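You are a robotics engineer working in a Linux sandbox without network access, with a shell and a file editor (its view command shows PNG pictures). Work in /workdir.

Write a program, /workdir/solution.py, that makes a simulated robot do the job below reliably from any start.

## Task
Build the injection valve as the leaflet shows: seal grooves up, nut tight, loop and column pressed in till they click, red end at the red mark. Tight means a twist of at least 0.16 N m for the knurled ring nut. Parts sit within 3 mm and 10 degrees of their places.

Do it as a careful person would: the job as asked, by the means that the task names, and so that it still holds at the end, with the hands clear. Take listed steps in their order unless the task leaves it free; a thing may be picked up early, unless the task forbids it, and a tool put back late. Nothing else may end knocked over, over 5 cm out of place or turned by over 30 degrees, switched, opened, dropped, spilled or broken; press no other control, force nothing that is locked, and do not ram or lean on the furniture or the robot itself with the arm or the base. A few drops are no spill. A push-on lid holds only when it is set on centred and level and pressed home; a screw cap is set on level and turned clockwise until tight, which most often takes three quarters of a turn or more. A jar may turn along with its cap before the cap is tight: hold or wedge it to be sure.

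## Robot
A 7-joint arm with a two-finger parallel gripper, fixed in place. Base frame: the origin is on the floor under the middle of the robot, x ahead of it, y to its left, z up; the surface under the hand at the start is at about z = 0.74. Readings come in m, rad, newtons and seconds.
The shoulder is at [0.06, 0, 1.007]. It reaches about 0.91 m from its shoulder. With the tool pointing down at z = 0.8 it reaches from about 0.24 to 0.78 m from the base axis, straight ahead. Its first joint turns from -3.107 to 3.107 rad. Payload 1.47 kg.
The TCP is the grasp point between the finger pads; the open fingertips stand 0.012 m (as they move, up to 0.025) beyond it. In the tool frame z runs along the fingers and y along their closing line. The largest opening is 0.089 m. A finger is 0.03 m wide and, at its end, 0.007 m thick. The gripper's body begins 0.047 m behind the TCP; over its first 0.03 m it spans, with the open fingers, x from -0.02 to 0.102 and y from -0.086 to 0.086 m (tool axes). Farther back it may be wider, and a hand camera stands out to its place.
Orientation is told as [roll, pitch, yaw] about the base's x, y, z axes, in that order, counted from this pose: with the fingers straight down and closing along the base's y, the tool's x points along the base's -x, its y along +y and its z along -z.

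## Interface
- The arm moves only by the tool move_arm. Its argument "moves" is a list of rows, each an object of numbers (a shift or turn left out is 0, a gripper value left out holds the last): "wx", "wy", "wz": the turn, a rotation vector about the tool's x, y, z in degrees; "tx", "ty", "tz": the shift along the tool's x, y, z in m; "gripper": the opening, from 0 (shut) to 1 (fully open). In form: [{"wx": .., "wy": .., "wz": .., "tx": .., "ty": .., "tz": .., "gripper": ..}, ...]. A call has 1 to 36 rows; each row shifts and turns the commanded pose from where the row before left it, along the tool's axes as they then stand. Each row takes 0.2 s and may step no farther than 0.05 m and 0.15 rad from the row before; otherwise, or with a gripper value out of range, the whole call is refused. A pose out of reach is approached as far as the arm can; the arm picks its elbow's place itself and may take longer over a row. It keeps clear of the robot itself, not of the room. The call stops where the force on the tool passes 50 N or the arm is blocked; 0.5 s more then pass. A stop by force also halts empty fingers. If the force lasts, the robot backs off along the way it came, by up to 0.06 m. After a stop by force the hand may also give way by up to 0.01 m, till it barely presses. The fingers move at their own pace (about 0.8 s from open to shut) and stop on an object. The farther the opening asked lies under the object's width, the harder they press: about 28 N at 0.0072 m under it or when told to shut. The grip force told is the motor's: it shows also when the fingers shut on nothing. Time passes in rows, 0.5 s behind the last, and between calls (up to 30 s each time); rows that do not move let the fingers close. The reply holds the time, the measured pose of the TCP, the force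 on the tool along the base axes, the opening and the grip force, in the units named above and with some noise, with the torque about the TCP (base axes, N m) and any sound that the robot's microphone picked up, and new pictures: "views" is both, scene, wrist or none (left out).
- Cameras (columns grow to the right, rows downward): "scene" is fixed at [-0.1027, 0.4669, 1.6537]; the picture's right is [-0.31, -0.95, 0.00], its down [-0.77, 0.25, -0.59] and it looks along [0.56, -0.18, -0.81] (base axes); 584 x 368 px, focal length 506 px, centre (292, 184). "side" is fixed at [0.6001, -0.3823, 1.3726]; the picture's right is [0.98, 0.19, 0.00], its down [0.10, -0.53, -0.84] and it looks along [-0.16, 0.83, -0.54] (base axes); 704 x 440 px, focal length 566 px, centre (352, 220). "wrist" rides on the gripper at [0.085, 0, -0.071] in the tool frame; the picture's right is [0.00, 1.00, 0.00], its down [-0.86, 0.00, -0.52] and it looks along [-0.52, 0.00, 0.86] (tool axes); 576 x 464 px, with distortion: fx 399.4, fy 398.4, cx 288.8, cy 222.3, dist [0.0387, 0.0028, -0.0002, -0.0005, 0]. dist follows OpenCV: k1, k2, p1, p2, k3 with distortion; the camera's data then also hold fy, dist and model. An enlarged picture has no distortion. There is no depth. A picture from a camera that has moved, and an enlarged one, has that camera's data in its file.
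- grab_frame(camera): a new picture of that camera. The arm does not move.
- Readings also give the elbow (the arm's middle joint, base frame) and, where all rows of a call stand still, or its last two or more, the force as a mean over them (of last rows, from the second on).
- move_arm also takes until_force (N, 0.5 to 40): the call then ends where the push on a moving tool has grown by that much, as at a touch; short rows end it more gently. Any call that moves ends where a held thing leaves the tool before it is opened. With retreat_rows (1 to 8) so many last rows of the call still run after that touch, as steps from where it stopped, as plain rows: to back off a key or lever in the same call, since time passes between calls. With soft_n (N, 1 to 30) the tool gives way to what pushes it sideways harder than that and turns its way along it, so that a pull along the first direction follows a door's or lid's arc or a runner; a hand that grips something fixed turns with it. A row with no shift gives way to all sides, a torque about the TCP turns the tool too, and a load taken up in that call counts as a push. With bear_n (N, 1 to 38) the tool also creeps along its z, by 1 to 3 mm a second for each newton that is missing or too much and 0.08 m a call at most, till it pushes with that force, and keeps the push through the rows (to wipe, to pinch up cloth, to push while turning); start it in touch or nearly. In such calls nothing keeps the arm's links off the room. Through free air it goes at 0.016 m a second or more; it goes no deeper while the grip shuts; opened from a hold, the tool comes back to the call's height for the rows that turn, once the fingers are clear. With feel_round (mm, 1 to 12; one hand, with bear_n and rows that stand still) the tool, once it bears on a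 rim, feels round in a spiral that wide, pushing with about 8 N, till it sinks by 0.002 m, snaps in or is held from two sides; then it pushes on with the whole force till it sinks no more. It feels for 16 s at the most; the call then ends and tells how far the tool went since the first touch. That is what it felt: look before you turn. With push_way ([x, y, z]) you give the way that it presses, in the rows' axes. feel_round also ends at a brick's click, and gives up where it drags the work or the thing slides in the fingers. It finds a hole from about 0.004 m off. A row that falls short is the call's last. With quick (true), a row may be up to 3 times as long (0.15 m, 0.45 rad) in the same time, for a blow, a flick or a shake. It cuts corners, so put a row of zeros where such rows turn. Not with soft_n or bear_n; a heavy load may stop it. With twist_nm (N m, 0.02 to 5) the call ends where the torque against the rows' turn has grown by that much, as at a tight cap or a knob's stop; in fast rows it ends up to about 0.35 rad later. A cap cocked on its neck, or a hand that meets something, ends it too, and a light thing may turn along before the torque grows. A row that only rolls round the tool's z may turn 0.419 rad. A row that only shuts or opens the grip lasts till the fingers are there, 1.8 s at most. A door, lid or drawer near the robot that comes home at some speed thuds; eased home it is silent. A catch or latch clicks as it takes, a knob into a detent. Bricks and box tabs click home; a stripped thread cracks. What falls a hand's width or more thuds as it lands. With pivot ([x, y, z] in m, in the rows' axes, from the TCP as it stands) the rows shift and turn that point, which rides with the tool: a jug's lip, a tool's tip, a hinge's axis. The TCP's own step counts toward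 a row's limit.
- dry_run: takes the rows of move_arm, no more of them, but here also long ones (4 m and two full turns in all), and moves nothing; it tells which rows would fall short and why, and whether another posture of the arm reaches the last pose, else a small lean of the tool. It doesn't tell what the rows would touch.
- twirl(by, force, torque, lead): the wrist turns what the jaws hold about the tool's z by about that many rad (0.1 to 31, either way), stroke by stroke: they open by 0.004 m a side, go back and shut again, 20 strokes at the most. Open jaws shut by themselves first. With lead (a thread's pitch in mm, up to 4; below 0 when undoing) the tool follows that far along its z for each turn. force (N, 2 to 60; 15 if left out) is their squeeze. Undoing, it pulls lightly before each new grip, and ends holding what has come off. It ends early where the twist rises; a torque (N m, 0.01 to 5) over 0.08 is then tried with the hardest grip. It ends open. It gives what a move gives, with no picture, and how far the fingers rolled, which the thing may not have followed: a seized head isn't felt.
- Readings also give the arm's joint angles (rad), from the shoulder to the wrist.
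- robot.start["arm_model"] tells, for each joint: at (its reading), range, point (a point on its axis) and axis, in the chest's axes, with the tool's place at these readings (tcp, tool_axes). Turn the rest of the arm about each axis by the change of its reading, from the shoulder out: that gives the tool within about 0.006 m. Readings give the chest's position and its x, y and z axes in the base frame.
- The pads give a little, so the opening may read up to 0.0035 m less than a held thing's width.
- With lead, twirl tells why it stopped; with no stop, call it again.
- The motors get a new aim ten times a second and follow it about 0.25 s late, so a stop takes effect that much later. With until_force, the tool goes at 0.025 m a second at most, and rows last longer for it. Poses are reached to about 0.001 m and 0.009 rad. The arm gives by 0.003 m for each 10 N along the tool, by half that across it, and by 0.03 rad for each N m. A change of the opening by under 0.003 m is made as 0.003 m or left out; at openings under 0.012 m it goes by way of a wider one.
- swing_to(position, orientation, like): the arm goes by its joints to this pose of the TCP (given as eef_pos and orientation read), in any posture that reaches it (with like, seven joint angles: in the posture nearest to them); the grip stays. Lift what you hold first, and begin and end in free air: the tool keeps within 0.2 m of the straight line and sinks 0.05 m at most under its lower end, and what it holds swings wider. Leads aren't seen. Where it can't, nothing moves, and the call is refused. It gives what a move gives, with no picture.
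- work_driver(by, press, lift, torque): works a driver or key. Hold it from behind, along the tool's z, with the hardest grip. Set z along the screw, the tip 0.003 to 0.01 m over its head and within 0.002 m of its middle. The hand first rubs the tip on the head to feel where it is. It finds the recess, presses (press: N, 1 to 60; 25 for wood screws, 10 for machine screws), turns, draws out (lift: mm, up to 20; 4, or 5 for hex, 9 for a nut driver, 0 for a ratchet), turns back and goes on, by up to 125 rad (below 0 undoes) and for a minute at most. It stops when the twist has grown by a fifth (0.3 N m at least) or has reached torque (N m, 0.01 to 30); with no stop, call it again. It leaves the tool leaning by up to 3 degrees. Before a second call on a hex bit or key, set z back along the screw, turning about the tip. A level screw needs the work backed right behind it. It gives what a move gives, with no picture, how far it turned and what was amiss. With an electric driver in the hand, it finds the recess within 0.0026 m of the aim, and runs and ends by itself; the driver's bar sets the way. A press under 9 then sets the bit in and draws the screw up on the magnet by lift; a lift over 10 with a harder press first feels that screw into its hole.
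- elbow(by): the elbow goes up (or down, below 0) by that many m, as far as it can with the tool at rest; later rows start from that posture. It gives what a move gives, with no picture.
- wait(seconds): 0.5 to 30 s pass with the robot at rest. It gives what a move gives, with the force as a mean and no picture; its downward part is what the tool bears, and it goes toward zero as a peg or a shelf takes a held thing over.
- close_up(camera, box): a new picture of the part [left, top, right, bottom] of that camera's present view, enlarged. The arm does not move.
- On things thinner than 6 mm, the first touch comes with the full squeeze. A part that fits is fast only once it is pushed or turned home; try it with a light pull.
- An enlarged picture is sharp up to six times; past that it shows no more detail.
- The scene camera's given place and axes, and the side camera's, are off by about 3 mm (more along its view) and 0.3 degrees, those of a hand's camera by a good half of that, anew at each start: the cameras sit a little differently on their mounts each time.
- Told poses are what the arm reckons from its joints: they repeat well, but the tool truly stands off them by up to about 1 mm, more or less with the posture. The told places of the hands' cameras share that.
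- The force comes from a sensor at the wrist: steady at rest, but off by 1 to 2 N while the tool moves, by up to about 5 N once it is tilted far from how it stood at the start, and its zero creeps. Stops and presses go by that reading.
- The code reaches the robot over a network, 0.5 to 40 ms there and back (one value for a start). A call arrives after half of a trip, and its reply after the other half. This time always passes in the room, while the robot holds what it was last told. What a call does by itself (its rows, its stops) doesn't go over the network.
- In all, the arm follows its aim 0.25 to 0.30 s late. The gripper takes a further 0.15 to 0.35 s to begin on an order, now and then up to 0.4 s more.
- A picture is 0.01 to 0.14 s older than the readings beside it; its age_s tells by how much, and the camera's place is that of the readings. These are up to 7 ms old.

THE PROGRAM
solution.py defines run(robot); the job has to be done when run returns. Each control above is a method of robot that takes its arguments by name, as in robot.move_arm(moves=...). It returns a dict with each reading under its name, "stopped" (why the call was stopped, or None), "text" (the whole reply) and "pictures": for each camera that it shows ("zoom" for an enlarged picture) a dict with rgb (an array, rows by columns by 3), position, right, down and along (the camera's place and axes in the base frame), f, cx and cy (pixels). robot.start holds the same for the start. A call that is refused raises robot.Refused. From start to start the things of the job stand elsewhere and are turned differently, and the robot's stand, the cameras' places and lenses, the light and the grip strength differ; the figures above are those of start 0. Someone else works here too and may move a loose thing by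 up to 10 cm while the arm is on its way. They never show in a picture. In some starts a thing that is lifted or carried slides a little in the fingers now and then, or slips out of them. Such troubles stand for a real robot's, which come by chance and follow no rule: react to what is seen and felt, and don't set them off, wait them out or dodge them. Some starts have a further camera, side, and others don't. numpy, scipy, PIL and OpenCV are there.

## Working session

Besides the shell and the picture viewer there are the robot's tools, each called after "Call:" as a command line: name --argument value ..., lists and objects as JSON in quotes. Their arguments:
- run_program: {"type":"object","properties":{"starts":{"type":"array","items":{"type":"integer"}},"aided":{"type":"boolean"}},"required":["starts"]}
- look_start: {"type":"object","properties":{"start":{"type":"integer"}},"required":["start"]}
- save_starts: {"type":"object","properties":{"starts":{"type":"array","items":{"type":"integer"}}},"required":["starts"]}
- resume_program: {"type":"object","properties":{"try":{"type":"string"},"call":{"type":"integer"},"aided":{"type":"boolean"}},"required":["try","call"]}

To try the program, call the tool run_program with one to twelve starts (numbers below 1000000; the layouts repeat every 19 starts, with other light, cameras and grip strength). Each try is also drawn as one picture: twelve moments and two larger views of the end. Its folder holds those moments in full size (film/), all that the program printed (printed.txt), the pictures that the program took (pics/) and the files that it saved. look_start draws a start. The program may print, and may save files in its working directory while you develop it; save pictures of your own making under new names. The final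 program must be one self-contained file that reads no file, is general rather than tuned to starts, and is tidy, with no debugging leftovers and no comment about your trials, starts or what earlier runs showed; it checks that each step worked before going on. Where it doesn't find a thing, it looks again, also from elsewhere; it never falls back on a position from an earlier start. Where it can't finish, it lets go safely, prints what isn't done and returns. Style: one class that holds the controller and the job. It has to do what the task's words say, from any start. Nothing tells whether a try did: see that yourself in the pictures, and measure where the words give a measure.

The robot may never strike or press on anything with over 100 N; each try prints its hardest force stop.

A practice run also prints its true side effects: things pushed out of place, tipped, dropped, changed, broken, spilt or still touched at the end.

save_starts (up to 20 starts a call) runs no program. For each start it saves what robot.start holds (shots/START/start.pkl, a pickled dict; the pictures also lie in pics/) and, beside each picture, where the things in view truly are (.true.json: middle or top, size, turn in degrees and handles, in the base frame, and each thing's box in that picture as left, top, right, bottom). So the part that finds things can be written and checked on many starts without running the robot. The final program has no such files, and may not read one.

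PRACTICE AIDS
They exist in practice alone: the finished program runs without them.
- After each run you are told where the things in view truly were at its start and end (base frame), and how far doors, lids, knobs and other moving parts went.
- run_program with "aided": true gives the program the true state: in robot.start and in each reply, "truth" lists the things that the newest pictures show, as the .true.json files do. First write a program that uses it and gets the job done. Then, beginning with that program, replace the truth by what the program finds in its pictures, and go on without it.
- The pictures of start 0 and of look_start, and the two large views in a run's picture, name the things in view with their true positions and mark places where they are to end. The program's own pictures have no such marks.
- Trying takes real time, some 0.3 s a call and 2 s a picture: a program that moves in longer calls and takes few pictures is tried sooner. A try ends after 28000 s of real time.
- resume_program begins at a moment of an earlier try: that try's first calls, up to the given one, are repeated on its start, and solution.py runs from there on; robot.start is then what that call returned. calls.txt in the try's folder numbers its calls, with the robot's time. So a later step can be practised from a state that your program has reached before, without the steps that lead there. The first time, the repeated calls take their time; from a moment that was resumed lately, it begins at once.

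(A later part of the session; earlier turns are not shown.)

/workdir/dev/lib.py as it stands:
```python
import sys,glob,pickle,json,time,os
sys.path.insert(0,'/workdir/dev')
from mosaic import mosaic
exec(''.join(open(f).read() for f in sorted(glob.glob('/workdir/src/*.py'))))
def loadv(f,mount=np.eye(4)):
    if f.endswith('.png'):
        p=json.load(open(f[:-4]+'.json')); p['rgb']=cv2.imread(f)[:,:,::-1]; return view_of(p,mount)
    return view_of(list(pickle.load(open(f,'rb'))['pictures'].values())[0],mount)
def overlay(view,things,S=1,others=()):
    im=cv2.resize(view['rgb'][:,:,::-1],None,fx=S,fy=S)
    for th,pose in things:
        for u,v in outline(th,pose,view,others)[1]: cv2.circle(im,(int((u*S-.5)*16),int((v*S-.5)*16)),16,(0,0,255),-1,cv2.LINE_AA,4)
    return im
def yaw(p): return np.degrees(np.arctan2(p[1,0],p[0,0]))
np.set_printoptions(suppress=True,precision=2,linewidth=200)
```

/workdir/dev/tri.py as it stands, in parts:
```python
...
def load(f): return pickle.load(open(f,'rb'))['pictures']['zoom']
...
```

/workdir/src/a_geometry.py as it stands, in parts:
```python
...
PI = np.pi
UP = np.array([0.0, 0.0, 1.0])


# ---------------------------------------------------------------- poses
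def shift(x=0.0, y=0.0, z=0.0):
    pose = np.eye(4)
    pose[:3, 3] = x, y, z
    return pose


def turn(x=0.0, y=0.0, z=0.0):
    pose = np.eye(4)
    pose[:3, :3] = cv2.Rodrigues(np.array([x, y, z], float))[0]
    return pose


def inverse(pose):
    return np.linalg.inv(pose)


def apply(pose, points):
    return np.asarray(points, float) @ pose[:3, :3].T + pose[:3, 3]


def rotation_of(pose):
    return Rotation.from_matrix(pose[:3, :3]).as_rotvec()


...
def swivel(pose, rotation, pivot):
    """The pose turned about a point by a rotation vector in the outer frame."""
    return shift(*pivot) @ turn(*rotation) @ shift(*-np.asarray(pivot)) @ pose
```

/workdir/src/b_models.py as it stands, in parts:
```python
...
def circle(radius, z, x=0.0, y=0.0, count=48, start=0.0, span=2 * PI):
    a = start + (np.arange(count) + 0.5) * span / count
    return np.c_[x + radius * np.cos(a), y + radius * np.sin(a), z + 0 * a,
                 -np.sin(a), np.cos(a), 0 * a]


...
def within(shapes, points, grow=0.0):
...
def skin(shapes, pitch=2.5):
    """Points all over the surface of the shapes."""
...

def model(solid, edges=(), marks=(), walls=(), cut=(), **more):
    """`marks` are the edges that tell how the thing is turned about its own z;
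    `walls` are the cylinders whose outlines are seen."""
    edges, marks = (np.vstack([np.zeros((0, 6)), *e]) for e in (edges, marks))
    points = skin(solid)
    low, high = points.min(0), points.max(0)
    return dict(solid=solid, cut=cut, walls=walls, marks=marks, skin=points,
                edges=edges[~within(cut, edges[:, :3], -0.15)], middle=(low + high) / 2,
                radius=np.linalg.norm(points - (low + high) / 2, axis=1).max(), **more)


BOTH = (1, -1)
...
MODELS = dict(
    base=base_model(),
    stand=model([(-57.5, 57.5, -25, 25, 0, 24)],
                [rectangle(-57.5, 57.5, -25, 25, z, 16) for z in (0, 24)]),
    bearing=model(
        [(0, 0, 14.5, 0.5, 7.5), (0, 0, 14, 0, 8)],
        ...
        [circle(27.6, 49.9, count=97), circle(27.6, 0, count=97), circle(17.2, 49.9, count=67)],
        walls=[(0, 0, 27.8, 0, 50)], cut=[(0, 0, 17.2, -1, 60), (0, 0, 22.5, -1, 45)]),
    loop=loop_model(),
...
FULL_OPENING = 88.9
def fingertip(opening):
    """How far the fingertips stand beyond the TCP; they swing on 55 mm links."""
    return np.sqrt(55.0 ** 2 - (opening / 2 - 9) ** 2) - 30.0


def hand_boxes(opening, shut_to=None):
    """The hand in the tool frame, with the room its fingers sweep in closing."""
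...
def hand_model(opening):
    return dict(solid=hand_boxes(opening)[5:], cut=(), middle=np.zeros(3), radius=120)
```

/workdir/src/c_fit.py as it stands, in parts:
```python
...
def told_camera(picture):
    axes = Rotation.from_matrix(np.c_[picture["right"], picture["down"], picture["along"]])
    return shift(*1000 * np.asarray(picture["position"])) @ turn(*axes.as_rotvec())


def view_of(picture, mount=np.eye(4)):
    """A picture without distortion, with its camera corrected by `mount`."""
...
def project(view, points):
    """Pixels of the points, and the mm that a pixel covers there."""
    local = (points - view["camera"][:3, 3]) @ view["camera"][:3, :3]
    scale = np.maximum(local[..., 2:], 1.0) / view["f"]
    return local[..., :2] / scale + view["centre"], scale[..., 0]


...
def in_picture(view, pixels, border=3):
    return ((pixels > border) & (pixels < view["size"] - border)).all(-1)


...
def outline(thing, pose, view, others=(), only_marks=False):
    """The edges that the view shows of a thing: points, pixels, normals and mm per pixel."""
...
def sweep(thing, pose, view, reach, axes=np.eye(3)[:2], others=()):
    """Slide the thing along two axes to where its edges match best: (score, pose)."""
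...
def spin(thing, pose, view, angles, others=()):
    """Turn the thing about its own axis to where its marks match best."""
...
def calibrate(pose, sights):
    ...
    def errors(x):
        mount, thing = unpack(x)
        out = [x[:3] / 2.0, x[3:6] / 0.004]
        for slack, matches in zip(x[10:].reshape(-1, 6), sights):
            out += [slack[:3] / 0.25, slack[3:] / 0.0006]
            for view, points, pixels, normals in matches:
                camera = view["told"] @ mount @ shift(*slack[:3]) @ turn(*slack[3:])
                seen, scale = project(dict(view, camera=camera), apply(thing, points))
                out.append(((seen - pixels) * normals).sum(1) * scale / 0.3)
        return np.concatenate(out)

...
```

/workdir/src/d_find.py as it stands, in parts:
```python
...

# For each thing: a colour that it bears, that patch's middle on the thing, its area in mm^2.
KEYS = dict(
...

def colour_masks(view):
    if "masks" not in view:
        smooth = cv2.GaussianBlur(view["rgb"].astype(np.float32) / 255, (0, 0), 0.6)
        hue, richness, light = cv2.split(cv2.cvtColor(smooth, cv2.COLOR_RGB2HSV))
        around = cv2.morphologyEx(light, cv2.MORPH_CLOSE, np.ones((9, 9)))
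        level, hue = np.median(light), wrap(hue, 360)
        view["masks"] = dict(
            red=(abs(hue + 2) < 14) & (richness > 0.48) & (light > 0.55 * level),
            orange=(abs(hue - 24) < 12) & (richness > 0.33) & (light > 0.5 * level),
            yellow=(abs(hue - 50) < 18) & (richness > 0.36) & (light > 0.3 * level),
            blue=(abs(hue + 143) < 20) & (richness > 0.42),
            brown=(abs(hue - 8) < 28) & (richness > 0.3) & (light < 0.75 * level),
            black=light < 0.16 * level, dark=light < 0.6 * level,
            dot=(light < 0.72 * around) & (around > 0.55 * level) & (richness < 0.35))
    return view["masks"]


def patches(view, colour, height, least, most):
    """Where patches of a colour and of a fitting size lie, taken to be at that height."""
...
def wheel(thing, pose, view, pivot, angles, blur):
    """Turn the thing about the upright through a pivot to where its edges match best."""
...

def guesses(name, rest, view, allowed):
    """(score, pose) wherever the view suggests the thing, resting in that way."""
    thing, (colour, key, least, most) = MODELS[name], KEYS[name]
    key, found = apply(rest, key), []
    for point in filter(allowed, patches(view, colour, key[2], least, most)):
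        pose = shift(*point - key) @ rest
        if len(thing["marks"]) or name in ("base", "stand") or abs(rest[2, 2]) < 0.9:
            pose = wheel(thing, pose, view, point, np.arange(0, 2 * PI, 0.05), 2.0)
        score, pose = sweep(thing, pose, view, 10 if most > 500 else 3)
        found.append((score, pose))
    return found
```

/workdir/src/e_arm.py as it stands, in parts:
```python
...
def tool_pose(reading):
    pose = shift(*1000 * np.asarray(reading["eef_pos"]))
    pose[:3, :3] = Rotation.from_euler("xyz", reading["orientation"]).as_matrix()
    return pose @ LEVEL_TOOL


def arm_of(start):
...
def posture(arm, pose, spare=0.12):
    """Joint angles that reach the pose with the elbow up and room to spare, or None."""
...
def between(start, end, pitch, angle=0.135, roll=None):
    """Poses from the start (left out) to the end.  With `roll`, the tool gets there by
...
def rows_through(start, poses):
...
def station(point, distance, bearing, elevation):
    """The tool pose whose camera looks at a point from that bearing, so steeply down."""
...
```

View /workdir/m.png

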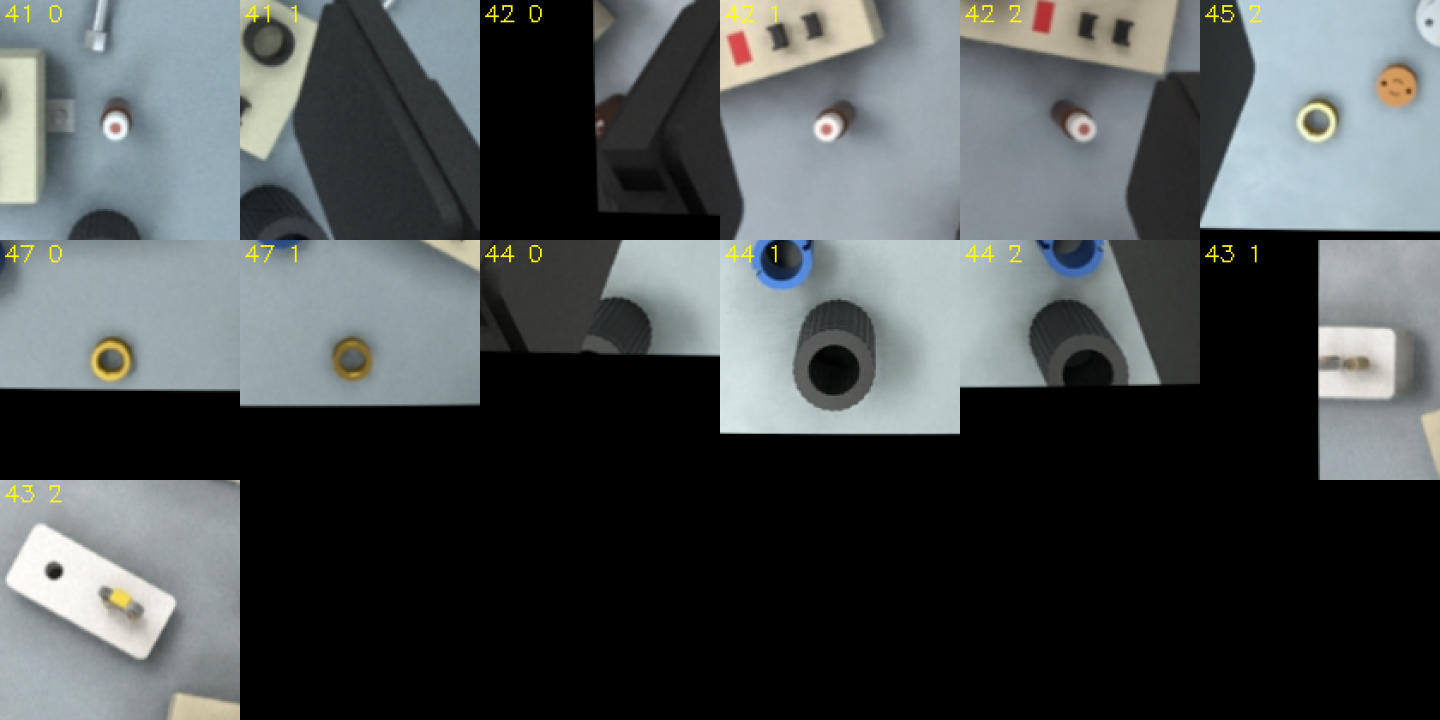

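```bash
cd /workdir && python3 - <<'E'
s=open('src/d_find.py').read()
a=s.index('# For each thing: a colour'); b=s.index('def colour_masks')
s=s[:a]+'''# For each thing, patches that it bears: colour, middle, least and most area in mm^2.
KEYS = dict(
    base=[("red", (51.2, -26, 45), 130, 480)],
    stand=[("yellow", (26, 0, 78), 40, 330)],
    bearing=[("yellow", (0, 0, 5), 150, 900), ("pale", (0, 0, 5), 150, 900)],
    rotor=[("dot", (9.5, 0, 35), 3, 60)],
    seal=[("orange", (0, 0, 5), 150, 1100)],
    ring=[("blue", (0, 0, 15), 400, 2600)],
    stator=[("dot", (10, 0, 22), 3, 60)],
    nut=[("black", (0, 0, 50), 250, 1500)],
    loop=[("yellow", (0, 0, 60), 30, 330)],
    column=[("red", (0, 0, -29), 100, 480)],
    vial=[("pink", (0, 0, 48), 12, 130), ("brown", (0, 0, 20), 150, 1200)])


'''+s[b:]
s=s.replace('''            blue=(abs''','''            pale=(abs(hue - 55) < 25) & (richness > 0.14),
            pink=(abs(hue - 3) < 20) & (richness > 0.16) & (light > 0.7 * level),
            blue=(abs''')
s=s.replace('''black=light < 0.16 * level, dark=light < 0.6 * level,''','''black=light < 0.16 * level, bold=(light < 0.5 * level) | (richness > 0.36),''')
a=s.index('def guesses')
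s=s[:a]+'''def guesses(name, rest, view, allowed):
    """(score, pose) wherever the view suggests the thing, resting in that way."""
    thing, found = MODELS[name], []
    for colour, key, least, most in KEYS[name]:
        key = apply(rest, key)
        for point in filter(allowed, patches(view, colour, key[2], least, most)):
            pose = shift(*point - key) @ rest
            if len(thing["marks"]) or name in ("base", "stand") or abs(rest[2, 2]) < 0.9:
                pose = wheel(thing, pose, view, point, np.arange(0, 2 * PI, 0.05), 2.0)
            found.append(sweep(thing, pose, view, 10 if most > 500 else 3))
    return found


def shadow_of(view, things, grow):
    """The pixels that the (model, pose) things cover, with a rim of so many pixels."""
    mask = np.zeros(view["rgb"].shape[:2], np.uint8)
    for thing, pose in things:
        for shape in thing["solid"]:
            pixels = project(view, apply(pose, skin([shape], 12)))[0]
            cv2.fillConvexPoly(mask, cv2.convexHull(np.clip(pixels, -4e3, 4e3).astype(np.int32)), 1)
    return cv2.dilate(mask, np.ones((2 * grow + 1,) * 2, np.uint8)) > 0


def clutter_map(view, known, fingers):
    """Each pixel's distance to anything strange; NaN where the picture doesn't tell."""
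    slope = np.hypot(*(abs(cv2.Sobel(view["tone"], -1, *order, scale=1 / 8)).max(2)
                       for order in ((1, 0), (0, 1))))
    blind = shadow_of(view, fingers, 6)
    blind[:10] = blind[-10:] = blind[:, :12] = blind[:, -12:] = True
    strange = (colour_masks(view)["bold"] | (slope > 0.03)) & ~blind & ~shadow_of(view, known, 6)
    strange = cv2.morphologyEx(strange.astype(np.uint8), cv2.MORPH_CLOSE, np.ones((13, 13)))
    strange = cv2.morphologyEx(strange, cv2.MORPH_OPEN, np.ones((4, 4)))
    return np.where(blind, np.nan, cv2.distanceTransform(1 - strange, cv2.DIST_L2, 3)
                    - cv2.distanceTransform(strange, cv2.DIST_L2, 3))


def clutter_gap(views, points):
    """How far the points keep from strange things: a point is clear if any view sees past it."""
    gaps = np.full(len(points), -np.inf)
    for view in views:
        pixels, scale = project(view, points)
        seen = in_picture(view, pixels)
        u, v = pixels[seen].astype(int).T
        gaps[seen] = np.fmax(gaps[seen], view["clutter"][v, u] * scale[seen])
    return gaps[np.isfinite(gaps)].min(initial=99.0)


'''
open('src/d_find.py','w').write(s)
s=open('src/c_fit.py').read()
s=s.replace("out = [x[:3] / 2.0, x[3:6] / 0.004]","out = [x[:3] / 2.0, x[3:6] / 0.004, [(thing[2, 3] - TABLE) / 0.5]]")
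open('src/c_fit.py','w').write(s)
s=open('src/a_geometry.py').read()
s=s.replace("UP = np.array([0.0, 0.0, 1.0])\n","UP = np.array([0.0, 0.0, 1.0])\nTABLE = 740.0\n")
open('src/a_geometry.py','w').write(s)
E
cat > src/f_plan.py <<'E'
# ---------------------------------------------------------------- the job's parts and their grips

LYING = turn(y=PI / 2)


def part(label, seat, entry, mate, grips, turns=None):
    """`seat`: its place on the base; `entry`: how far above that it first meets anything;
    `mate`: the thing that takes it; `turns`: the turns about its axis that leave it the same
    (None: any); `grips`: (place along its axis, width there, how far the fingertips pass it)."""
    return dict(label=label, seat=seat, entry=entry, mate=mate, grips=grips, turns=turns)


HALVES = (0, PI)
PARTS = dict(
    bearing=part("thrust bearing", shift(z=72.5), 5, "base", [(4.5, 29, 2.5), (6, 29, 2)]),
    rotor=part("rotor shaft", shift(z=58.5), 19, "base", [(27, 29, 3.7), (28.5, 29, 2)], HALVES),
    seal=part("rotor seal", shift(z=90.5), 5, "rotor", [(4.5, 29, 2.5), (6, 29, 2)], HALVES),
    ring=part("stator ring", shift(z=72.5), 31, "base", [(16, 42.9, 6), (21, 42.9, 4)], HALVES),
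    stator=part("stator", shift(z=98.5), 5, "base", [(15, 33, 6), (18, 33, 4)], HALVES),
    nut=part("ring nut", shift(z=60), 61, "stator", [(38, 55.5, 10), (43, 55.5, 6)]),
    loop=part("sample loop", shift(z=113.5), 7, "stator", [(14, 9.9, 5), (16.5, 9.9, 3)], HALVES),
    column=part("trap column", shift(92, -26, 56.7) @ LYING, 7, "base", [(0, 10, 3.5)]),
    vial=part("waste vial", shift(100, 24, 45), 13, "base", [(25, 22, 7), (42, 17, 5)]))


def twins(name, pose):
    """The poses in which the part counts as standing in this one."""
    turns = PARTS[name]["turns"]
    return [pose @ turn(z=a) for a in (np.arange(12) * PI / 6 if turns is None else turns)]


def grips_of(name, pose):
    """The grips that come down on the part in this pose, the most natural ones first."""
    axis, found = pose[:3, 2], []
    if abs(axis[2]) > 0.7:
        step = PI if name == "loop" else PI / 12
        closings = [pose[:3, :3] @ [-np.sin(a), np.cos(a), 0] for a in np.arange(0, 2 * PI, step)]
    else:
        level = np.cross(UP, axis)
        closings = [s * level / np.linalg.norm(level) for s in BOTH]
    for closing, tilt, (rank, (height, width, depth)), aside in itertools.product(
            closings, (0, 8, -8, 16, -16, 24, -24, 32, -32, 39, -39, 46, -46),
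            enumerate(PARTS[name]["grips"]), (0, 4, -4, 9, -9)):
        if name == "loop" and abs(aside) > 4:
            continue
        down = closing * closing[2] - UP
        down /= np.linalg.norm(down)
        tool = shift(*apply(pose, [0, 0, height]))
        tool[:3, :3] = np.c_[np.cross(closing, down), closing, down]
        tool = tool @ turn(y=np.radians(tilt)) @ shift(aside, 0, depth - fingertip(width))
        found.append(dict(held=inverse(tool) @ pose, width=width,
                          cost=abs(tilt) / 12 + rank + abs(aside) / 6))
    return sorted(found, key=lambda grip: grip["cost"])


def corners_of(boxes):
    return np.array([c for b in boxes for c in itertools.product(b[:2], b[2:4], b[4:])])


def box_gap(boxes, points):
    """The least distance from the points to the boxes, below 0 inside one."""
    points = points[(abs(points - [20, 0, -130]) < [120, 125, 185]).all(1)].astype(np.float32)
    if not len(points):
        return 99.0
    bounds = np.array(boxes, np.float32).reshape(-1, 1, 3, 2)
    outside = np.maximum(bounds[..., 0] - points, points - bounds[..., 1])
    return float(np.maximum(np.maximum(outside[..., 0], outside[..., 1]), outside[..., 2]).min())


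def cramped(gap):
    """The cost of having only so much room."""
    return np.inf if gap < 1.2 else max(0.0, 6 - gap) ** 2 / 6


E
cat > src/g_job.py <<'E'
# ---------------------------------------------------------------- the controller and the job

# Overhead stations: bearing from the shoulder in degrees, and distance from it.
OVERHEAD = [(10, 420), (-4, 620), (17, 620), (38, 620), (60, 620), (52, 420)]
FARTHER = [(85, 480), (80, 640), (30, 700), (-32, 640), (-35, 440)]
SQUEEZE = 7.5


class ValveBuilder:
    def __init__(self, robot):
        self.robot = robot
        self.arm = arm_of(robot.start)
        self.reading = robot.start
        self.tool = self.aim = tool_pose(robot.start)
        self.mount = np.eye(4)
        self.places = {}
        self.overhead = []
        self.holding = self.held = None

    # ------------------------------------------------------------ moving

    @property
    def width(self):
        return 1000 * self.reading["width"]

    def note(self, reading, aim=None):
        """Keep a reply; tells whether the call ran to its end."""
        self.reading, self.tool = reading, tool_pose(reading)
        whole = not reading["stopped"] and "out of reach" not in reading["text"]
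        self.aim = aim if whole and aim is not None else self.tool
        return whole

    def follow(self, poses, opening=None, **options):
        for first in range(0, len(poses), 36):
            batch = poses[first:first + 36]
            rows = rows_through(self.aim, batch)
            if opening is not None:
                rows[0]["gripper"] = float(np.clip(opening / FULL_OPENING, 0, 1))
            if not self.note(self.robot.move_arm(moves=rows, **options), batch[-1]):
                return False
        return True

    def move(self, pose, pitch=20, **options):
        return self.follow(between(self.aim, pose, pitch), **options)

    def set_fingers(self, opening):
        self.follow([self.aim], opening)

    def swing(self, pose):
        """Go to a pose in free air by the joints, into the posture that plans rely on."""
        joints = posture(self.arm, pose)
        if joints is None:
            return False
        angles = Rotation.from_matrix((pose @ LEVEL_TOOL)[:3, :3]).as_euler("xyz")
        try:
            return self.note(self.robot.swing_to(position=(pose[:3, 3] / 1000).tolist(),
                                                 orientation=angles.tolist(),
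                                                 like=joints.tolist()), pose)
        except self.robot.Refused:
            return False

    def raised(self, pose, height):
        """The pose taken up to that height, and towards the shoulder as far as reach demands."""
        pose = shift(z=max(height - pose[2, 3], 0)) @ pose
        inward = (self.arm["points"][1] - pose[:3, 3]) * [1, 1, 0]
        for k in np.arange(0, 0.2, 0.01):
            if posture(self.arm, shift(*k * inward) @ pose, -0.1) is not None:
                return shift(*k * inward) @ pose
        return pose

    def travel(self, pose, opening=None):
        """Up, across and down, high enough to pass over everything."""
        joints = posture(self.arm, pose, 0)
        if joints is None:
            return False
        change = joints - self.reading["joint angles"]
        widest = max(self.width, opening or 0)
        for height in np.arange(max(self.aim[2, 3], TABLE + 55), TABLE + 420, 15):
            top, over = self.raised(self.aim, height), self.raised(pose, max(height, pose[2, 3]))
            top = self.raised(top, over[2, 3]) if pose[2, 3] < TABLE + 260 else top
            across = between(top, over, 40, roll=change[6] - change[0] - change[2])
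            path = [p for a, b in zip([top, *across], across) for p in between(a, b, 15, 0.1)]
            if all(self.gap(p, widest, held=True) > 8 for p in path):
                break
        if np.linalg.norm(top[:3, 3] - self.aim[:3, 3]) > 1 and not self.move(top):
            return False
        if abs(self.reading["joint angles"][2]) > 0.35 and not self.holding:
            self.swing(self.raised(top, TABLE + 300))
            return self.travel(pose, opening)
        return self.follow(across + between(over, pose, 25), opening)

    # ------------------------------------------------------------ room

    def things(self, *but):
        return [(MODELS[name], pose) for name, pose in self.places.items() if name not in but]

    def gap(self, tool, opening, shut_to=None, but=None, held=False):
        """How far the hand, with what it holds if asked, keeps from all other things."""
        boxes = hand_boxes(opening, shut_to)
        if held and self.holding:
            points = apply(self.held, MODELS[self.holding]["skin"])
            boxes.append(tuple(np.c_[points.min(0), points.max(0)].ravel()))
        gap = apply(tool, corners_of(boxes))[:, 2].min() - TABLE
        gap += 4 * (gap > 1.2)
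        for thing, pose in self.things(but):
            local = inverse(tool) @ pose
            if gap > 0 and np.linalg.norm(apply(local, thing["middle"])) < thing["radius"] + 220:
                gap = min(gap, box_gap(boxes, apply(local, thing["skin"])))
        if gap > 0 and held:
            gap = min(gap, clutter_gap(self.overhead, apply(tool, skin(boxes, 16))) + 6)
        return gap

    def plan(self, name, goals):
        """The best grip that takes the part from where it is to one of the goals, or None."""
        pose, best, least = self.places[name], None, np.inf
        for grip in grips_of(name, pose):
            if grip["cost"] >= least:
                break
            tool, width = pose @ inverse(grip["held"]), grip["width"]
            if np.linalg.norm(apply(tool, [0, 0, -247]) - self.arm["points"][1]) > 730:
                continue
            cost, spare = min((cramped(self.gap(tool, width + 2 * spare, width, name)) + extra, spare)
                              for spare, extra in ((5, 0), (2.5, 1.5)))
            cost += grip["cost"]
            joints = posture(self.arm, tool) if cost < least else None
            if joints is None:
                continue
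            hand = apply(tool, skin(hand_boxes(width + 2 * spare), 10))
            cost += abs(joints[6]) / 4 + max(0, 5 - clutter_gap(self.overhead, hand)) / 2
            for goal in goals:
                tool = goal @ inverse(grip["held"])
                total = cost + cramped(self.gap(tool, width + 5, width, name) + 1.5) \
                    if cost < least else np.inf
                joints = posture(self.arm, tool, 0.3) if total < least else None
                if joints is not None and total + abs(joints[6]) / 3 < least:
                    least = total + abs(joints[6]) / 3
                    best = dict(grip, goal=goal, opening=width + 2 * spare, cost=least)
        return best

    # ------------------------------------------------------------ seeing

    def fingers(self):
        return [(hand_model(self.width), self.tool)]

    def in_the_way(self, *but):
        held = [(MODELS[self.holding], self.tool @ self.held)] * (self.holding not in (None, *but))
        return self.things(*but) + self.fingers() + held

    def overview(self):
        return view_of(self.robot.grab_frame(camera="wrist")["pictures"]["wrist"], self.mount)

    def close_up(self, points, margin):
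        """An enlarged view of the points, or None if the camera doesn't face them."""
        camera = self.tool @ shift(*CAMERA) @ turn(y=-CAMERA_SLANT) @ turn(z=PI / 2)
        wide = self.robot.start["pictures"]["wrist"]
        size = np.array(wide["rgb"].shape[1::-1])
        pixels, scale = project(dict(camera=camera, f=wide["f"],
                                     centre=np.array([wide["cx"], wide["cy"]])), points)
        low, high = pixels.min(0), pixels.max(0)
        if ((low + high < 0) | (low + high > 2 * size)).any():
            return None
        span = size * np.clip(((high - low + 2 * margin / scale.mean()) / size).max(), 1 / 6, 1)
        corner = np.clip((low + high - span) / 2, 0, size - span)
        box = np.round([*corner, *corner + span]).astype(int).tolist()
        return view_of(self.robot.close_up(camera="wrist", box=box)["pictures"]["zoom"], self.mount)

    def fit(self, name, pose, view, reach, play, doubt):
        """Fit a resting thing that may be off by `reach` and turned by `play`: (share, pose)."""
        thing, others = MODELS[name], self.in_the_way(name)
        pose = sweep(thing, pose, view, reach, others=others)[1]
        if abs(pose[2, 2]) < 0.9 or name in ("base", "stand"):
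            pose = wheel(thing, pose, view, apply(pose, thing["middle"]),
                         np.arange(-0.15, 0.151, 0.01), 0.8)
            pose = sweep(thing, pose, view, 3, others=others)[1]
            play = PI / 6 if name == "column" else PI / 2
        if len(thing["marks"]) and play:
            pose = spin(thing, pose, view, np.arange(-play, play, 0.045), others)
        pose, share, _ = polish(thing, pose, [view], doubt, others=others, rough=thing["rough"])
        return share, pose

    def sight(self, name, pose, reach=10, play=0.2):
        """Look closely at a thing that should rest at about this pose: (share, pose)."""
        view = self.close_up(apply(pose, MODELS[name]["skin"]), reach)
        if view is None:
            return 0.0, pose
        return self.fit(name, pose, view, reach, play, [2, 2, 0.6, 0, 0, 0.05])

    def rests(self, name):
        if name == "column":
            return [shift(z=TABLE + 7) @ LYING @ turn(z=PI / 2)]
        return [shift(z=TABLE)]

    def free_at(self, point, name):
        """Whether a point lies within reach and outside the other things."""
        return (200 < np.linalg.norm((point - self.arm["points"][1])[:2]) < 930
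                and not any(within(thing["solid"], apply(inverse(pose), point * [1, 1, 0]
                                                         + (TABLE + 6) * UP), -1)
                            for thing, pose in self.things(name)))

    def spot(self, names, shares):
        """Look for the things from where the camera is, and keep the best find of each."""
        view = self.overview()
        blind = shadow_of(view, self.fingers(), 0)
        for name in names:
            found = [guess for rest in self.rests(name) for guess in
                     guesses(name, rest, view, lambda point: self.free_at(point, name))]
            tried = []
            for score, pose in sorted(found, key=lambda guess: -guess[0]):
                if shares.get(name, 0) > 0.8 or score < 0.47 or len(tried) == 2:
                    break
                middle = apply(pose, MODELS[name]["middle"])
                if any(np.linalg.norm(middle - before) < 8 for before in tried):
                    continue
                tried.append(middle)
                share, pose = self.sight(name, pose, 6, 0.3)
                if share > max(0.55, shares.get(name, 0)):
                    shares[name], self.places[name] = share, pose
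        return view

    def overhead_pose(self, bearing, distance):
        bearing = np.radians(bearing)
        point = self.arm["points"][1] + distance * np.array([np.cos(bearing), np.sin(bearing), 0])
        return station(point * [1, 1, 0] + TABLE * UP, 500, bearing, PI / 2)

    def survey(self):
        """Find every thing from above, and map what else stands about."""
        names = ["base", "stand"] + [name for name in PARTS if name != "loop"]
        shares, views = {}, []
        for place in OVERHEAD + FARTHER:
            if place in FARTHER and len(shares) == len(names):
                break
            if self.swing(self.overhead_pose(*place)):
                views.append((self.spot(names, shares), self.fingers()))
        if "stand" in self.places:
            self.places["loop"] = self.places["stand"] @ shift(26, 0, 17)
        for view, fingers in views:
            self.overhead.append(dict(view, clutter=clutter_map(view, self.things(), fingers)))
        return "base" in self.places

    def calibrate(self):
        """Look at the base from several sides, to learn how the camera sits on the hand."""
        sights, base = [], self.places["base"]
        outward = np.arctan2(*(base[:3, 3] - self.arm["points"][1])[1::-1])
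        for bearing, elevation in ((-2.2, 1.03), (-1.1, 1.3), (2.2, 1.03), (1.1, 0.9), (0, 1.03)):
            pose = station(apply(base, [45, 0, 60]), 240, outward + bearing, elevation)
            if self.gap(pose, self.width, held=True) < 8 or not self.travel(pose):
                continue
            view = self.close_up(apply(base, MODELS["base"]["edges"][:, :3]), 12)
            found = self.fit("base", base, view, 10, 0, [2, 2, 2, 0, 0, 0.02])[1]
            _, share, matches = polish(MODELS["base"], found, [view], [1, 1, 1, 0.005, 0.005, 0.01],
                                       others=self.in_the_way("base"))
            if share > 0.5:
                sights.append(matches)
        if len(sights) < 2:
            return False
        self.mount, self.places["base"] = calibrate(base, sights)
        for view in self.overhead:
            view["camera"] = view["told"] @ self.mount
        return True

    def measure_held(self):
        """See how the part sits in the fingers; tells whether it was made out."""
        thing, axes, others = MODELS[self.holding], self.tool[:3, :3], self.fingers()
        pose = self.tool @ self.held
        view = self.close_up(apply(pose, thing["skin"]), 8)
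        best, found = 0, pose
        for slid in (None, 0, 0.1, -0.1, 0.2, -0.2, 0.35, -0.35):
            start, loose = pose, 1 if slid is None else 2.5
            if slid is not None:
                start = swivel(pose, slid * axes[:, 1], apply(self.tool, [0, 0, 20]))
                start = sweep(thing, start, view, 9, axes.T[::2], others)[1]
            doubt = np.array([1.2, 0.5, 0.8, 0.008, 0.025, 0.02]) * [loose, 1, loose, 1, loose, 1]
            start, share, _ = polish(thing, start, [view], doubt, axes, others, thing["rough"])
            if share > best + 0.05:
                best, found = share, start
            if best > 0.75:
                break
        self.held = inverse(self.tool) @ found
        return best > 0.45

    # ------------------------------------------------------------ handling

    def pick(self, name, goals):
        """Take the part so that it can be brought to one of the goals: the grip, or None."""
        for _ in range(4):
            grip, before = self.plan(name, goals), self.places[name]
            if grip is None:
                return None
            tool = before @ inverse(grip["held"])
            top = apply(grip["held"], MODELS[name]["skin"])[:, 2].min()
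            back = max(35, fingertip(grip["width"]) - top + 12)
            self.travel(tool @ shift(z=-back), grip["opening"])
            share, pose = self.sight(name, before)
            if share < 0.5:
                return None
            self.places[name] = pose
            change = inverse(before) @ pose
            if np.linalg.norm(change[:3, 3]) > 8:
                continue
            if name == "column":
                change = turn(z=np.arctan2(change[1, 0], change[0, 0]))
                grip["held"] = grip["held"] @ change
                grip["goal"] = grip["goal"] @ change
            tool = pose @ inverse(grip["held"])
            self.move(tool @ shift(z=6 - back))
            self.move(tool, 4, until_force=6)
            self.set_fingers(grip["width"] - SQUEEZE)
            if abs(self.width - grip["width"] + 1.5) < 3.5:
                self.holding, self.held = name, inverse(self.tool) @ self.places.pop(name)
                self.held[1, 3] = 0
                self.move(shift(z=10) @ self.aim, 3)
                return grip
            self.let_go(grip["opening"], back)
        return None

    def let_go(self, opening, back):
        if self.holding:
            self.places[self.holding] = self.tool @ self.held
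        self.holding = None
        self.set_fingers(opening)
        self.move(self.aim @ shift(z=-back), 10)

    def refit(self, name, around):
        """Measure a thing of the valve again, from where the hand is now."""
        pose = self.places[name]
        view = self.close_up(around, 6)
        if view is not None:
            pose, share, _ = polish(MODELS[name], pose, [view], [0.7, 0.7, 0.15, 0, 0, 0.002],
                                    others=self.in_the_way(name))
        return pose

    def fit_part(self, name):
        spec = PARTS[name]
        grip = self.pick(name, twins(name, self.places["base"] @ spec["seat"]))
        if grip is None:
            return False
        goal = grip["goal"]
        self.travel(shift(z=spec["entry"] + 6) @ goal @ inverse(self.held))
        self.measure_held()
        mate = self.refit(spec["mate"], apply(goal, MODELS[name]["skin"]))
        self.move(shift(z=spec["entry"] + 3) @ goal @ inverse(self.held))
        self.move(shift(z=-2) @ goal @ inverse(self.held), 1.5, until_force=6)
        if name == "nut":
            return False
        self.let_go(grip["width"] + 6, 70 if name == "loop" else 40)
        view = self.close_up(apply(goal, MODELS[name]["skin"]), 10)
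        share, self.places[name] = self.fit(name, self.places[name], view, 3, 0.1, [0.5, 0.5, 2, 0.01, 0.01, 0.03])
        return True

    def build(self):
        if not (self.survey() and self.calibrate()):
            return
        for name in PARTS:
            if not self.fit_part(name):
                return


def run(robot):
    ValveBuilder(robot).build()
E
python3 - <<'E'
s=open('/workdir/src/b_models.py').read()
s=s.replace("def model(solid, edges=(), marks=(), walls=(), cut=(), **more):","def model(solid, edges=(), marks=(), walls=(), cut=(), rough=0.0):")
s=s.replace("axis=1).max(), **more)","axis=1).max(), rough=rough)")
s=s.replace("(0, 0, 22.5, -1, 45)]),","(0, 0, 22.5, -1, 45)], rough=0.2),")
s=s.replace('''    `walls` are the cylinders whose outlines are seen."""''','''    `walls` are the cylinders whose outlines are seen; `rough` is how ragged its edges are."""''')
open('/workdir/src/b_models.py','w').write(s)
E
cat > dev/hooks.py <<'E'


# ======== dev hooks
import time as _time, pickle as _pickle
np.set_printoptions(suppress=True, precision=2, linewidth=200)
_B = ValveBuilder
_S = dict(n=0, t0=_time.process_time())
def _p(pose):
    return f"{np.round(pose[:3,3],1)} y{np.degrees(np.arctan2(pose[1,0],pose[0,0])):.1f} t{np.degrees(np.arccos(np.clip(abs(pose[2,2]),0,1))):.1f}"
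def _rel(self, pose):
    return _p(inverse(self.places['base']) @ pose) if 'base' in self.places else _p(pose)
def _draw(view, thing, pose, others, tag):
    im = view['rgb'][:, :, ::-1].copy()
    for u, v in outline(thing, pose, view, others)[1]:
        cv2.circle(im, (int((u - .5) * 16), int((v - .5) * 16)), 16, (0, 0, 255), -1, cv2.LINE_AA, 4)
    _S['n'] += 1
    cv2.imwrite(f"o{_S['n']:03d}_{tag}.jpg", im)
    return _S['n']
_polish = polish
def polish(thing, pose, views, doubt, axes=np.eye(3), others=(), rough=0.0):
    out = _polish(thing, pose, views, doubt, axes, others, rough)
    name = [k for k, m in MODELS.items() if m is thing][0]
    n = _draw(views[0], thing, out[0], others, name)
    d = inverse(pose) @ out[0]
    print(f"   o{n} {name} share {out[1]:.2f} n{sum(len(m[1]) for m in out[2])} at {_p(out[0])} moved {out[0][:3,3]-pose[:3,3]} {np.degrees(rotation_of(d))}")
    return out
def _wrap(name, after):
    old = getattr(_B, name)
    def new(self, *a, **k):
        t = _time.process_time()
        out = old(self, *a, **k)
        msg = after(self, out, *a, **k)
        if msg: print(f"[{self.reading['t']:.0f}s cpu{_time.process_time()-t:.1f}] {name} {msg}")
        return out
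    setattr(_B, name, new)
def _state(self):
    r = self.reading
    h = f" part {_rel(self, self.tool @ self.held)}" if self.holding else f" tool {_p(self.tool)}"
    return f"F{np.array(r['ft_force'])} T{np.round(r['torque'],3).tolist()} w{self.width:.1f}{h}"
def _note(self, out, reading, aim=None):
    _S['calls'] = _S.get('calls', 0) + 1
    extra = [l for l in reading['text'].split('\n') if not l.startswith(('t:', 'eef_pos', 'orientation', 'ft_force', 'torque', 'width', 'finger_force', 'joint angles', 'elbow', 'chest'))]
    extra = ' | '.join(l for l in extra if l.strip())
    if extra or self.holding: return f"{_state(self)} :: {extra[:260]}"
_wrap('note', _note)
_wrap('plan', lambda s, o, n, *a, **k: f"{n} none" if o is None else f"{n} cost {o['cost']:.1f} open {o['opening']:.0f} held {_p(o['held'])} j {posture(s.arm, s.places[n] @ inverse(o['held']))}")
_wrap('travel', lambda s, o, *a, **k: f"{o} j{np.array(s.reading['joint angles'])}")
_wrap('survey', lambda s, o: '\n'.join(f"{k} {_p(v)}" for k, v in s.places.items()))
_wrap('calibrate', lambda s, o: f"{o} mount {s.mount[:3,3]} {1000*rotation_of(s.mount)} base {_p(s.places['base'])}")
_wrap('measure_held', lambda s, o, *a, **k: f"{o} held {_p(s.held)}")
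def _done(s, o, n, *a, **k):
    _pickle.dump({k: v for k, v in s.__dict__.items() if k not in ('robot', 'overhead', 'reading')} | dict(overhead=[{k: v[k] for k in ('camera', 'told', 'f', 'centre', 'size', 'clutter')} for v in s.overhead]), open(f'state_{n}.pkl', 'wb'))
    return f"=== {n} {o} " + (_rel(s, s.places[n]) if n in s.places else '')
_wrap('fit_part', _done)
E
cat > dev/build.sh <<'E'
#!/bin/bash
cd /workdir; cat src/*.py "$@" > solution.py; python3 -m py_compile solution.py; rm -rf __pycache__
E
chmod +x dev/build.sh; dev/build.sh dev/hooks.py; python3 - <<'E'
import sys; sys.path.insert(0,'/workdir/dev')
from lib import *
st=pickle.load(open('/workdir/shots/0/start.pkl','rb')); print(st['text'][:600])
p=st['pictures']['wrist']; print(inverse(tool_pose(st)@shift(*CAMERA) @ turn(y=-CAMERA_SLANT) @ turn(z=PI / 2))@told_camera(p))
arm=arm_of(st)
for b,d in OVERHEAD+FARTHER:
    b=np.radians(b); print(posture(arm,station(np.array([60+d*np.cos(b),d*np.sin(b),740]),500,b,PI/2)))
E
```

```text
t: 0.0
eef_pos: [0.3649, 0.1414, 1.0847]
orientation: [-0.002, 0.002, -0.002]
ft_force: [0.0, 0.0, 0.0]
torque: [0.0, 0.0, 0.0]
width: 0.0889
finger_force: 0.1
joint angles: [1.197, -0.59, -0.548, 2.145, -0.295, 1.52, -2.396]
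elbow: [0.0399, -0.1271, 1.2749]
chest position: [-0.0, -0.0001, 1.0068]
chest axes: [[1.0, -0.0002, 0.0], [0.0002, 1.0, 0.0], [0.0, 0.0, 1.0]]
[[ 1.    0.   -0.    0.29]
 [-0.    1.   -0.    0.17]
 [ 0.    0.    1.    0.41]
 [ 0.    0.    0.    1.  ]]
[ 0.18 -0.73  0.    2.39 -0.    0.94  0.  ]
[-0.07 -0.04  0.    1.82 -0.    0.82  0.  ]
[ 0.3  -0.04  0.    1.82 -0.    0.82  0.  ]
[ 0.66 -0.04  0.    1.82 -0.    0.82  0.  ]
[ 1.05 -0.04  0.    1.82 -0.    0.82  0.  ]
[ 0.91 -0.73  0.    2.39 -0.    0.94  0.  ]
[ 1.48 -0.52  0.    2.26 -0.    0.86  0.  ]
[ 1.4   0.03  0.    1.74 -0.    0.83  0.  ]
[ 0.52  0.24  0.    1.47 -0.    0.88  0.  ]
[-0.56  0.03  0.    1.74 -0.    0.83  0.  ]
[-0.61 -0.66  0.    2.35 -0.    0.91  0.  ]
```

Call:
run_program --starts '[0]' --aided true

```text
start 0: the program crashed; ended at 4 s after 3 calls; force stops 0; side effects: none; picture: runs/011_start0/film.png
truly, at the start (base frame, m): thrust bearing middle [0.411, 0.308, 0.744], turned 45.0 degrees; rotor shaft middle [0.521, 0.471, 0.759], turned -120.0 degrees; rotor seal middle [0.303, 0.606, 0.744], turned 69.0 degrees; stator ring middle [0.353, 0.367, 0.753], turned 87.0 degrees; stator middle [0.299, 0.425, 0.751], turned -48.0 degrees; waste vial middle [0.616, 0.475, 0.764], turned -150.0 degrees; knurled ring nut middle [0.501, 0.158, 0.765], turned -86.0 degrees; sample loop middle [0.472, 0.606, 0.788], turned -22.0 degrees; trap column middle [0.638, 0.266, 0.747], turned 54.0 degrees; yellow stopcock middle [0.644, 0.197, 0.775], turned -45.0 degrees; blue stopcock middle [0.675, 0.166, 0.775], turned -45.0 degrees; blue sorbent cartridge middle [0.678, 0.231, 0.777], turned -45.0 degrees
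truly, at the end (base frame, m): thrust bearing middle [0.411, 0.308, 0.744], turned 45.0 degrees; rotor shaft middle [0.521, 0.471, 0.759], turned -120.0 degrees; rotor seal middle [0.303, 0.606, 0.744], turned 69.0 degrees; stator ring middle [0.353, 0.367, 0.753], turned 87.0 degrees; stator middle [0.299, 0.425, 0.751], turned -48.0 degrees; waste vial middle [0.616, 0.475, 0.764], turned -150.0 degrees; knurled ring nut middle [0.501, 0.158, 0.765], turned -86.0 degrees; sample loop middle [0.472, 0.606, 0.788], turned -22.0 degrees; trap column middle [0.638, 0.266, 0.747], turned 54.0 degrees; yellow stopcock middle [0.644, 0.197, 0.775], turned -45.0 degrees; blue stopcock middle [0.675, 0.166, 0.775], turned -45.0 degrees
Traceback (most recent call last):
  File "solution.py", line 1125, in run
    ValveBuilder(robot).build()
    ~~~~~~~~~~~~~~~~~~~~~~~~~^^
  File "solution.py", line 1117, in build
    if not (self.survey() and self.calibrate()):
            ~~~~~~~~~~~^^
  File "solution.py", line 1156, in new
    out = old(self, *a, **k)
  File "solution.py", line 999, in survey
    views.append((self.spot(names, shares), self.fingers()))
                  ~~~~~~~~~^^^^^^^^^^^^^^^
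  File "solution.py", line 981, in spot
    share, pose = self.sight(name, pose, 6, 0.3)
                  ~~~~~~~~~~^^^^^^^^^^^^^^^^^^^^
  File "solution.py", line 952, in sight
    return self.fit(name, pose, view, reach, play, [2, 2, 0.6, 0, 0, 0.05])
           ~~~~~~~~^^^^^^^^^^^^^^^^^^^^^^^^^^^^^^^^^^^^^^^^^^^^^^^^^^^^^^^^
  File "solution.py", line 935, in fit
    thing, others = MODELS[name], self.in_the_way(name)
                                  ~~~~~~~~~~~~~~~^^^^^^
  File "solution.py", line 912, in in_the_way
    held = [(MODELS[self.holding], self.tool @ self.held)] * (self.holding not in (None, *but))
             ~~~~~~^^^^^^^^^^^^^^
KeyError: None
```

```bash
cd /workdir && python3 - <<'E'
s=open('src/g_job.py').read()
s=s.replace('''        held = [(MODELS[self.holding], self.tool @ self.held)] * (self.holding not in (None, *but))
        return self.things(*but) + self.fingers() + held
''','''        held = [(MODELS[self.holding], self.tool @ self.held)] if self.holding else []
        return self.things(*but) + self.fingers() + held
''')
s=s.replace('''        camera = self.tool @ shift(*CAMERA) @ turn(y=-CAMERA_SLANT) @ turn(z=PI / 2)
        wide = self.robot.start["pictures"]["wrist"]
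        size = np.array(wide["rgb"].shape[1::-1])
        pixels, scale = project(dict(camera=camera, f=wide["f"],
                                     centre=np.array([wide["cx"], wide["cy"]])), points)
        low, high = pixels.min(0), pixels.max(0)
''','''        camera = self.tool @ inverse(self.arm["tool"]) @ self.first_view["told"] @ self.mount
        pixels, scale = project(dict(self.first_view, camera=camera), points)
        low, high, size = pixels.min(0), pixels.max(0), self.first_view["size"]
''')
s=s.replace('''        self.mount = np.eye(4)
''','''        self.first_view = view_of(robot.start["pictures"]["wrist"])
        self.mount = np.eye(4)
''')
open('src/g_job.py','w').write(s)
E
dev/build.sh dev/hooks.py
```

```text
(no output)
```

Call:
run_program --starts '[0]' --aided true

```text
start 0: the program ran to its end; ended at 253 s after 136 calls; force stops 0; side effects: iv nut is still touched; picture: runs/012_start0/film.png
truly, at the start (base frame, m): thrust bearing middle [0.411, 0.308, 0.744], turned 45.0 degrees; rotor shaft middle [0.521, 0.471, 0.759], turned -120.0 degrees; rotor seal middle [0.303, 0.606, 0.744], turned 69.0 degrees; stator ring middle [0.353, 0.367, 0.753], turned 87.0 degrees; stator middle [0.299, 0.425, 0.751], turned -48.0 degrees; waste vial middle [0.616, 0.475, 0.764], turned -150.0 degrees; knurled ring nut middle [0.501, 0.158, 0.765], turned -86.0 degrees; sample loop middle [0.472, 0.606, 0.788], turned -22.0 degrees; trap column middle [0.638, 0.266, 0.747], turned 54.0 degrees; yellow stopcock middle [0.644, 0.197, 0.775], turned -45.0 degrees; blue stopcock middle [0.675, 0.166, 0.775], turned -45.0 degrees; blue sorbent cartridge middle [0.678, 0.231, 0.777], turned -45.0 degrees
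truly, at the end (base frame, m): thrust bearing middle [0.393, 0.471, 0.817], turned 81.0 degrees; rotor shaft middle [0.392, 0.47, 0.818], turned -45.0 degrees; rotor seal middle [0.389, 0.47, 0.841], turned 135.0 degrees; stator ring middle [0.335, 0.362, 0.762], turned 98.0 degrees; stator middle [0.392, 0.47, 0.856], turned -45.0 degrees; waste vial middle [0.616, 0.475, 0.764], turned -150.0 degrees; knurled ring nut middle [0.393, 0.47, 0.832], turned -70.0 degrees; sample loop middle [0.472, 0.606, 0.788], turned -22.0 degrees; trap column middle [0.638, 0.266, 0.747], turned 54.0 degrees; valve parts stand middle [0.448, 0.616, 0.752], turned -22.0 degrees; valve leaflet middle [0.738, 0.642, 0.873], turned -31.0 degrees; blue sorbent cartridge middle [0.678, 0.231, 0.777], turned -45.0 degrees; yellow stopcock middle [0.644, 0.197, 0.775], turned -45.0 degrees; blue fraction tube middle [0.709, 0.262, 0.789], turned -45.0 degrees; yellow sorbent cartridge middle [0.709, 0.2, 0.777], turned -45.0 degrees; blue stopcock middle [0.675, 0.166, 0.775], turned -45.0 degrees
[ 0.1  0.1 -0.3] T[-0.02, 0.02, 0.0] w39.4 tool [ 393.3  469.7 1160.1] y59.7 t0.2 :: joints allow a turn about the tool's z of: [3.142, -3.142]
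[226s cpu0.0] note F[ 0.5  0.  -0.8] T[-0.02, 0.11, 0.0] w65.1 tool [517.6 166.9 827.2] y30.0 t15.9 :: joints allow a turn about the tool's z of: [3.84, -3.491]
[226s cpu0.3] travel True j[ 0.42  0.44 -0.06  1.85 -0.02  1.13 -0.15]
   o55 nut share 0.96 n223 at [501.  158.  740.2] y0.0 t0.0 moved [-0.13  0.14  0.14] [-0.  0.  0.]
[227s cpu0.0] note F[ 0.4 -0.1 -0.1] T[0.01, 0.06, 0.0] w65.1 tool [514.3 165.7 822.2] y30.0 t15.8 :: joints allow a turn about the tool's z of: [3.84, -3.491]
[230s cpu0.0] note F[ 0.3  0.5 -0.1] T[-0.08, 0.05, 0.02] w65.1 tool [505.5 161.3 787.9] y30.0 t15.9 :: joints allow a turn about the tool's z of: [3.84, -3.491]
[232s cpu0.0] note F[0.4 0.1 0. ] T[-0.01, 0.08, 0.01] w55.8 tool [505.5 161.1 787.9] y30.0 t15.9 :: mean force: [0.4, 0.1, -0.09] | joints allow a turn about the tool's z of: [3.84, -3.491]
[233s cpu0.0] note F[ 0.3  0.1 -1.1] T[-0.02, 0.04, 0.0] w55.8 part [ 296.8 -142.9   10.1] y45.1 t0.0 :: joints allow a turn about the tool's z of: [3.84, -3.491]
[238s cpu0.0] note F[ 0.4  0.1 -1.4] T[-0.02, 0.06, 0.0] w55.8 part [ 297.7 -143.2  369.4] y45.1 t0.0 :: joints allow a turn about the tool's z of: [3.316, -2.967]
[243s cpu0.0] note F[ 0.2 -0.1 -1.4] T[0.01, 0.03, -0.01] w55.8 part [ -0.1  -0.7 127.2] y60.0 t0.2 :: joints allow a turn about the tool's z of: [3.142, -3.491]
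[243s cpu0.4] travel True j[ 0.84  0.67  0.14  1.21 -0.03  1.53  0.19]
   o56 nut share 1.00 n231 at [392.1 469.1 867. ] y14.9 t0.3 moved [-0.19  0.21 -0.19] [-0.08  0.33  0.09]
[243s cpu0.1] measure_held True held [ 7.9 -0.3 47.6] y30.8 t15.6
   o57 stator share 0.93 n89 at [393.3 470.9 845.3] y135.1 t1.7 moved [ 0.28  0.28 -0.03] [-0.   -0.   -0.01]
[244s cpu0.0] note F[ 0.6  0.1 -1.8] T[-0.03, 0.08, 0.0] w55.8 part [ -0.2  -0.4 124. ] y60.0 t0.2 :: joints allow a turn about the tool's z of: [3.142, -3.491]
[252s cpu0.0] note F[ 0.5 -0.3 -1.5] T[0.03, 0.08, -0.01] w55.8 part [-0.1  0.1 71.8] y60.0 t0.4 :: joints allow a turn about the tool's z of: [3.142, -3.491]
[253s cpu0.0] note F[ 0.4  0.8 -0.3] T[0.09, -0.06, 0.02] w55.8 part [-0.1  0.8 67.5] y60.0 t0.5 :: joints allow a turn about the tool's z of: [3.142, -3.491] | stopped in row 7: the force on the tool changed by as much as was asked; the commanded pose now lies on the row's line, as far along as the tool got
[253s cpu4.8] fit_part === nut False
```

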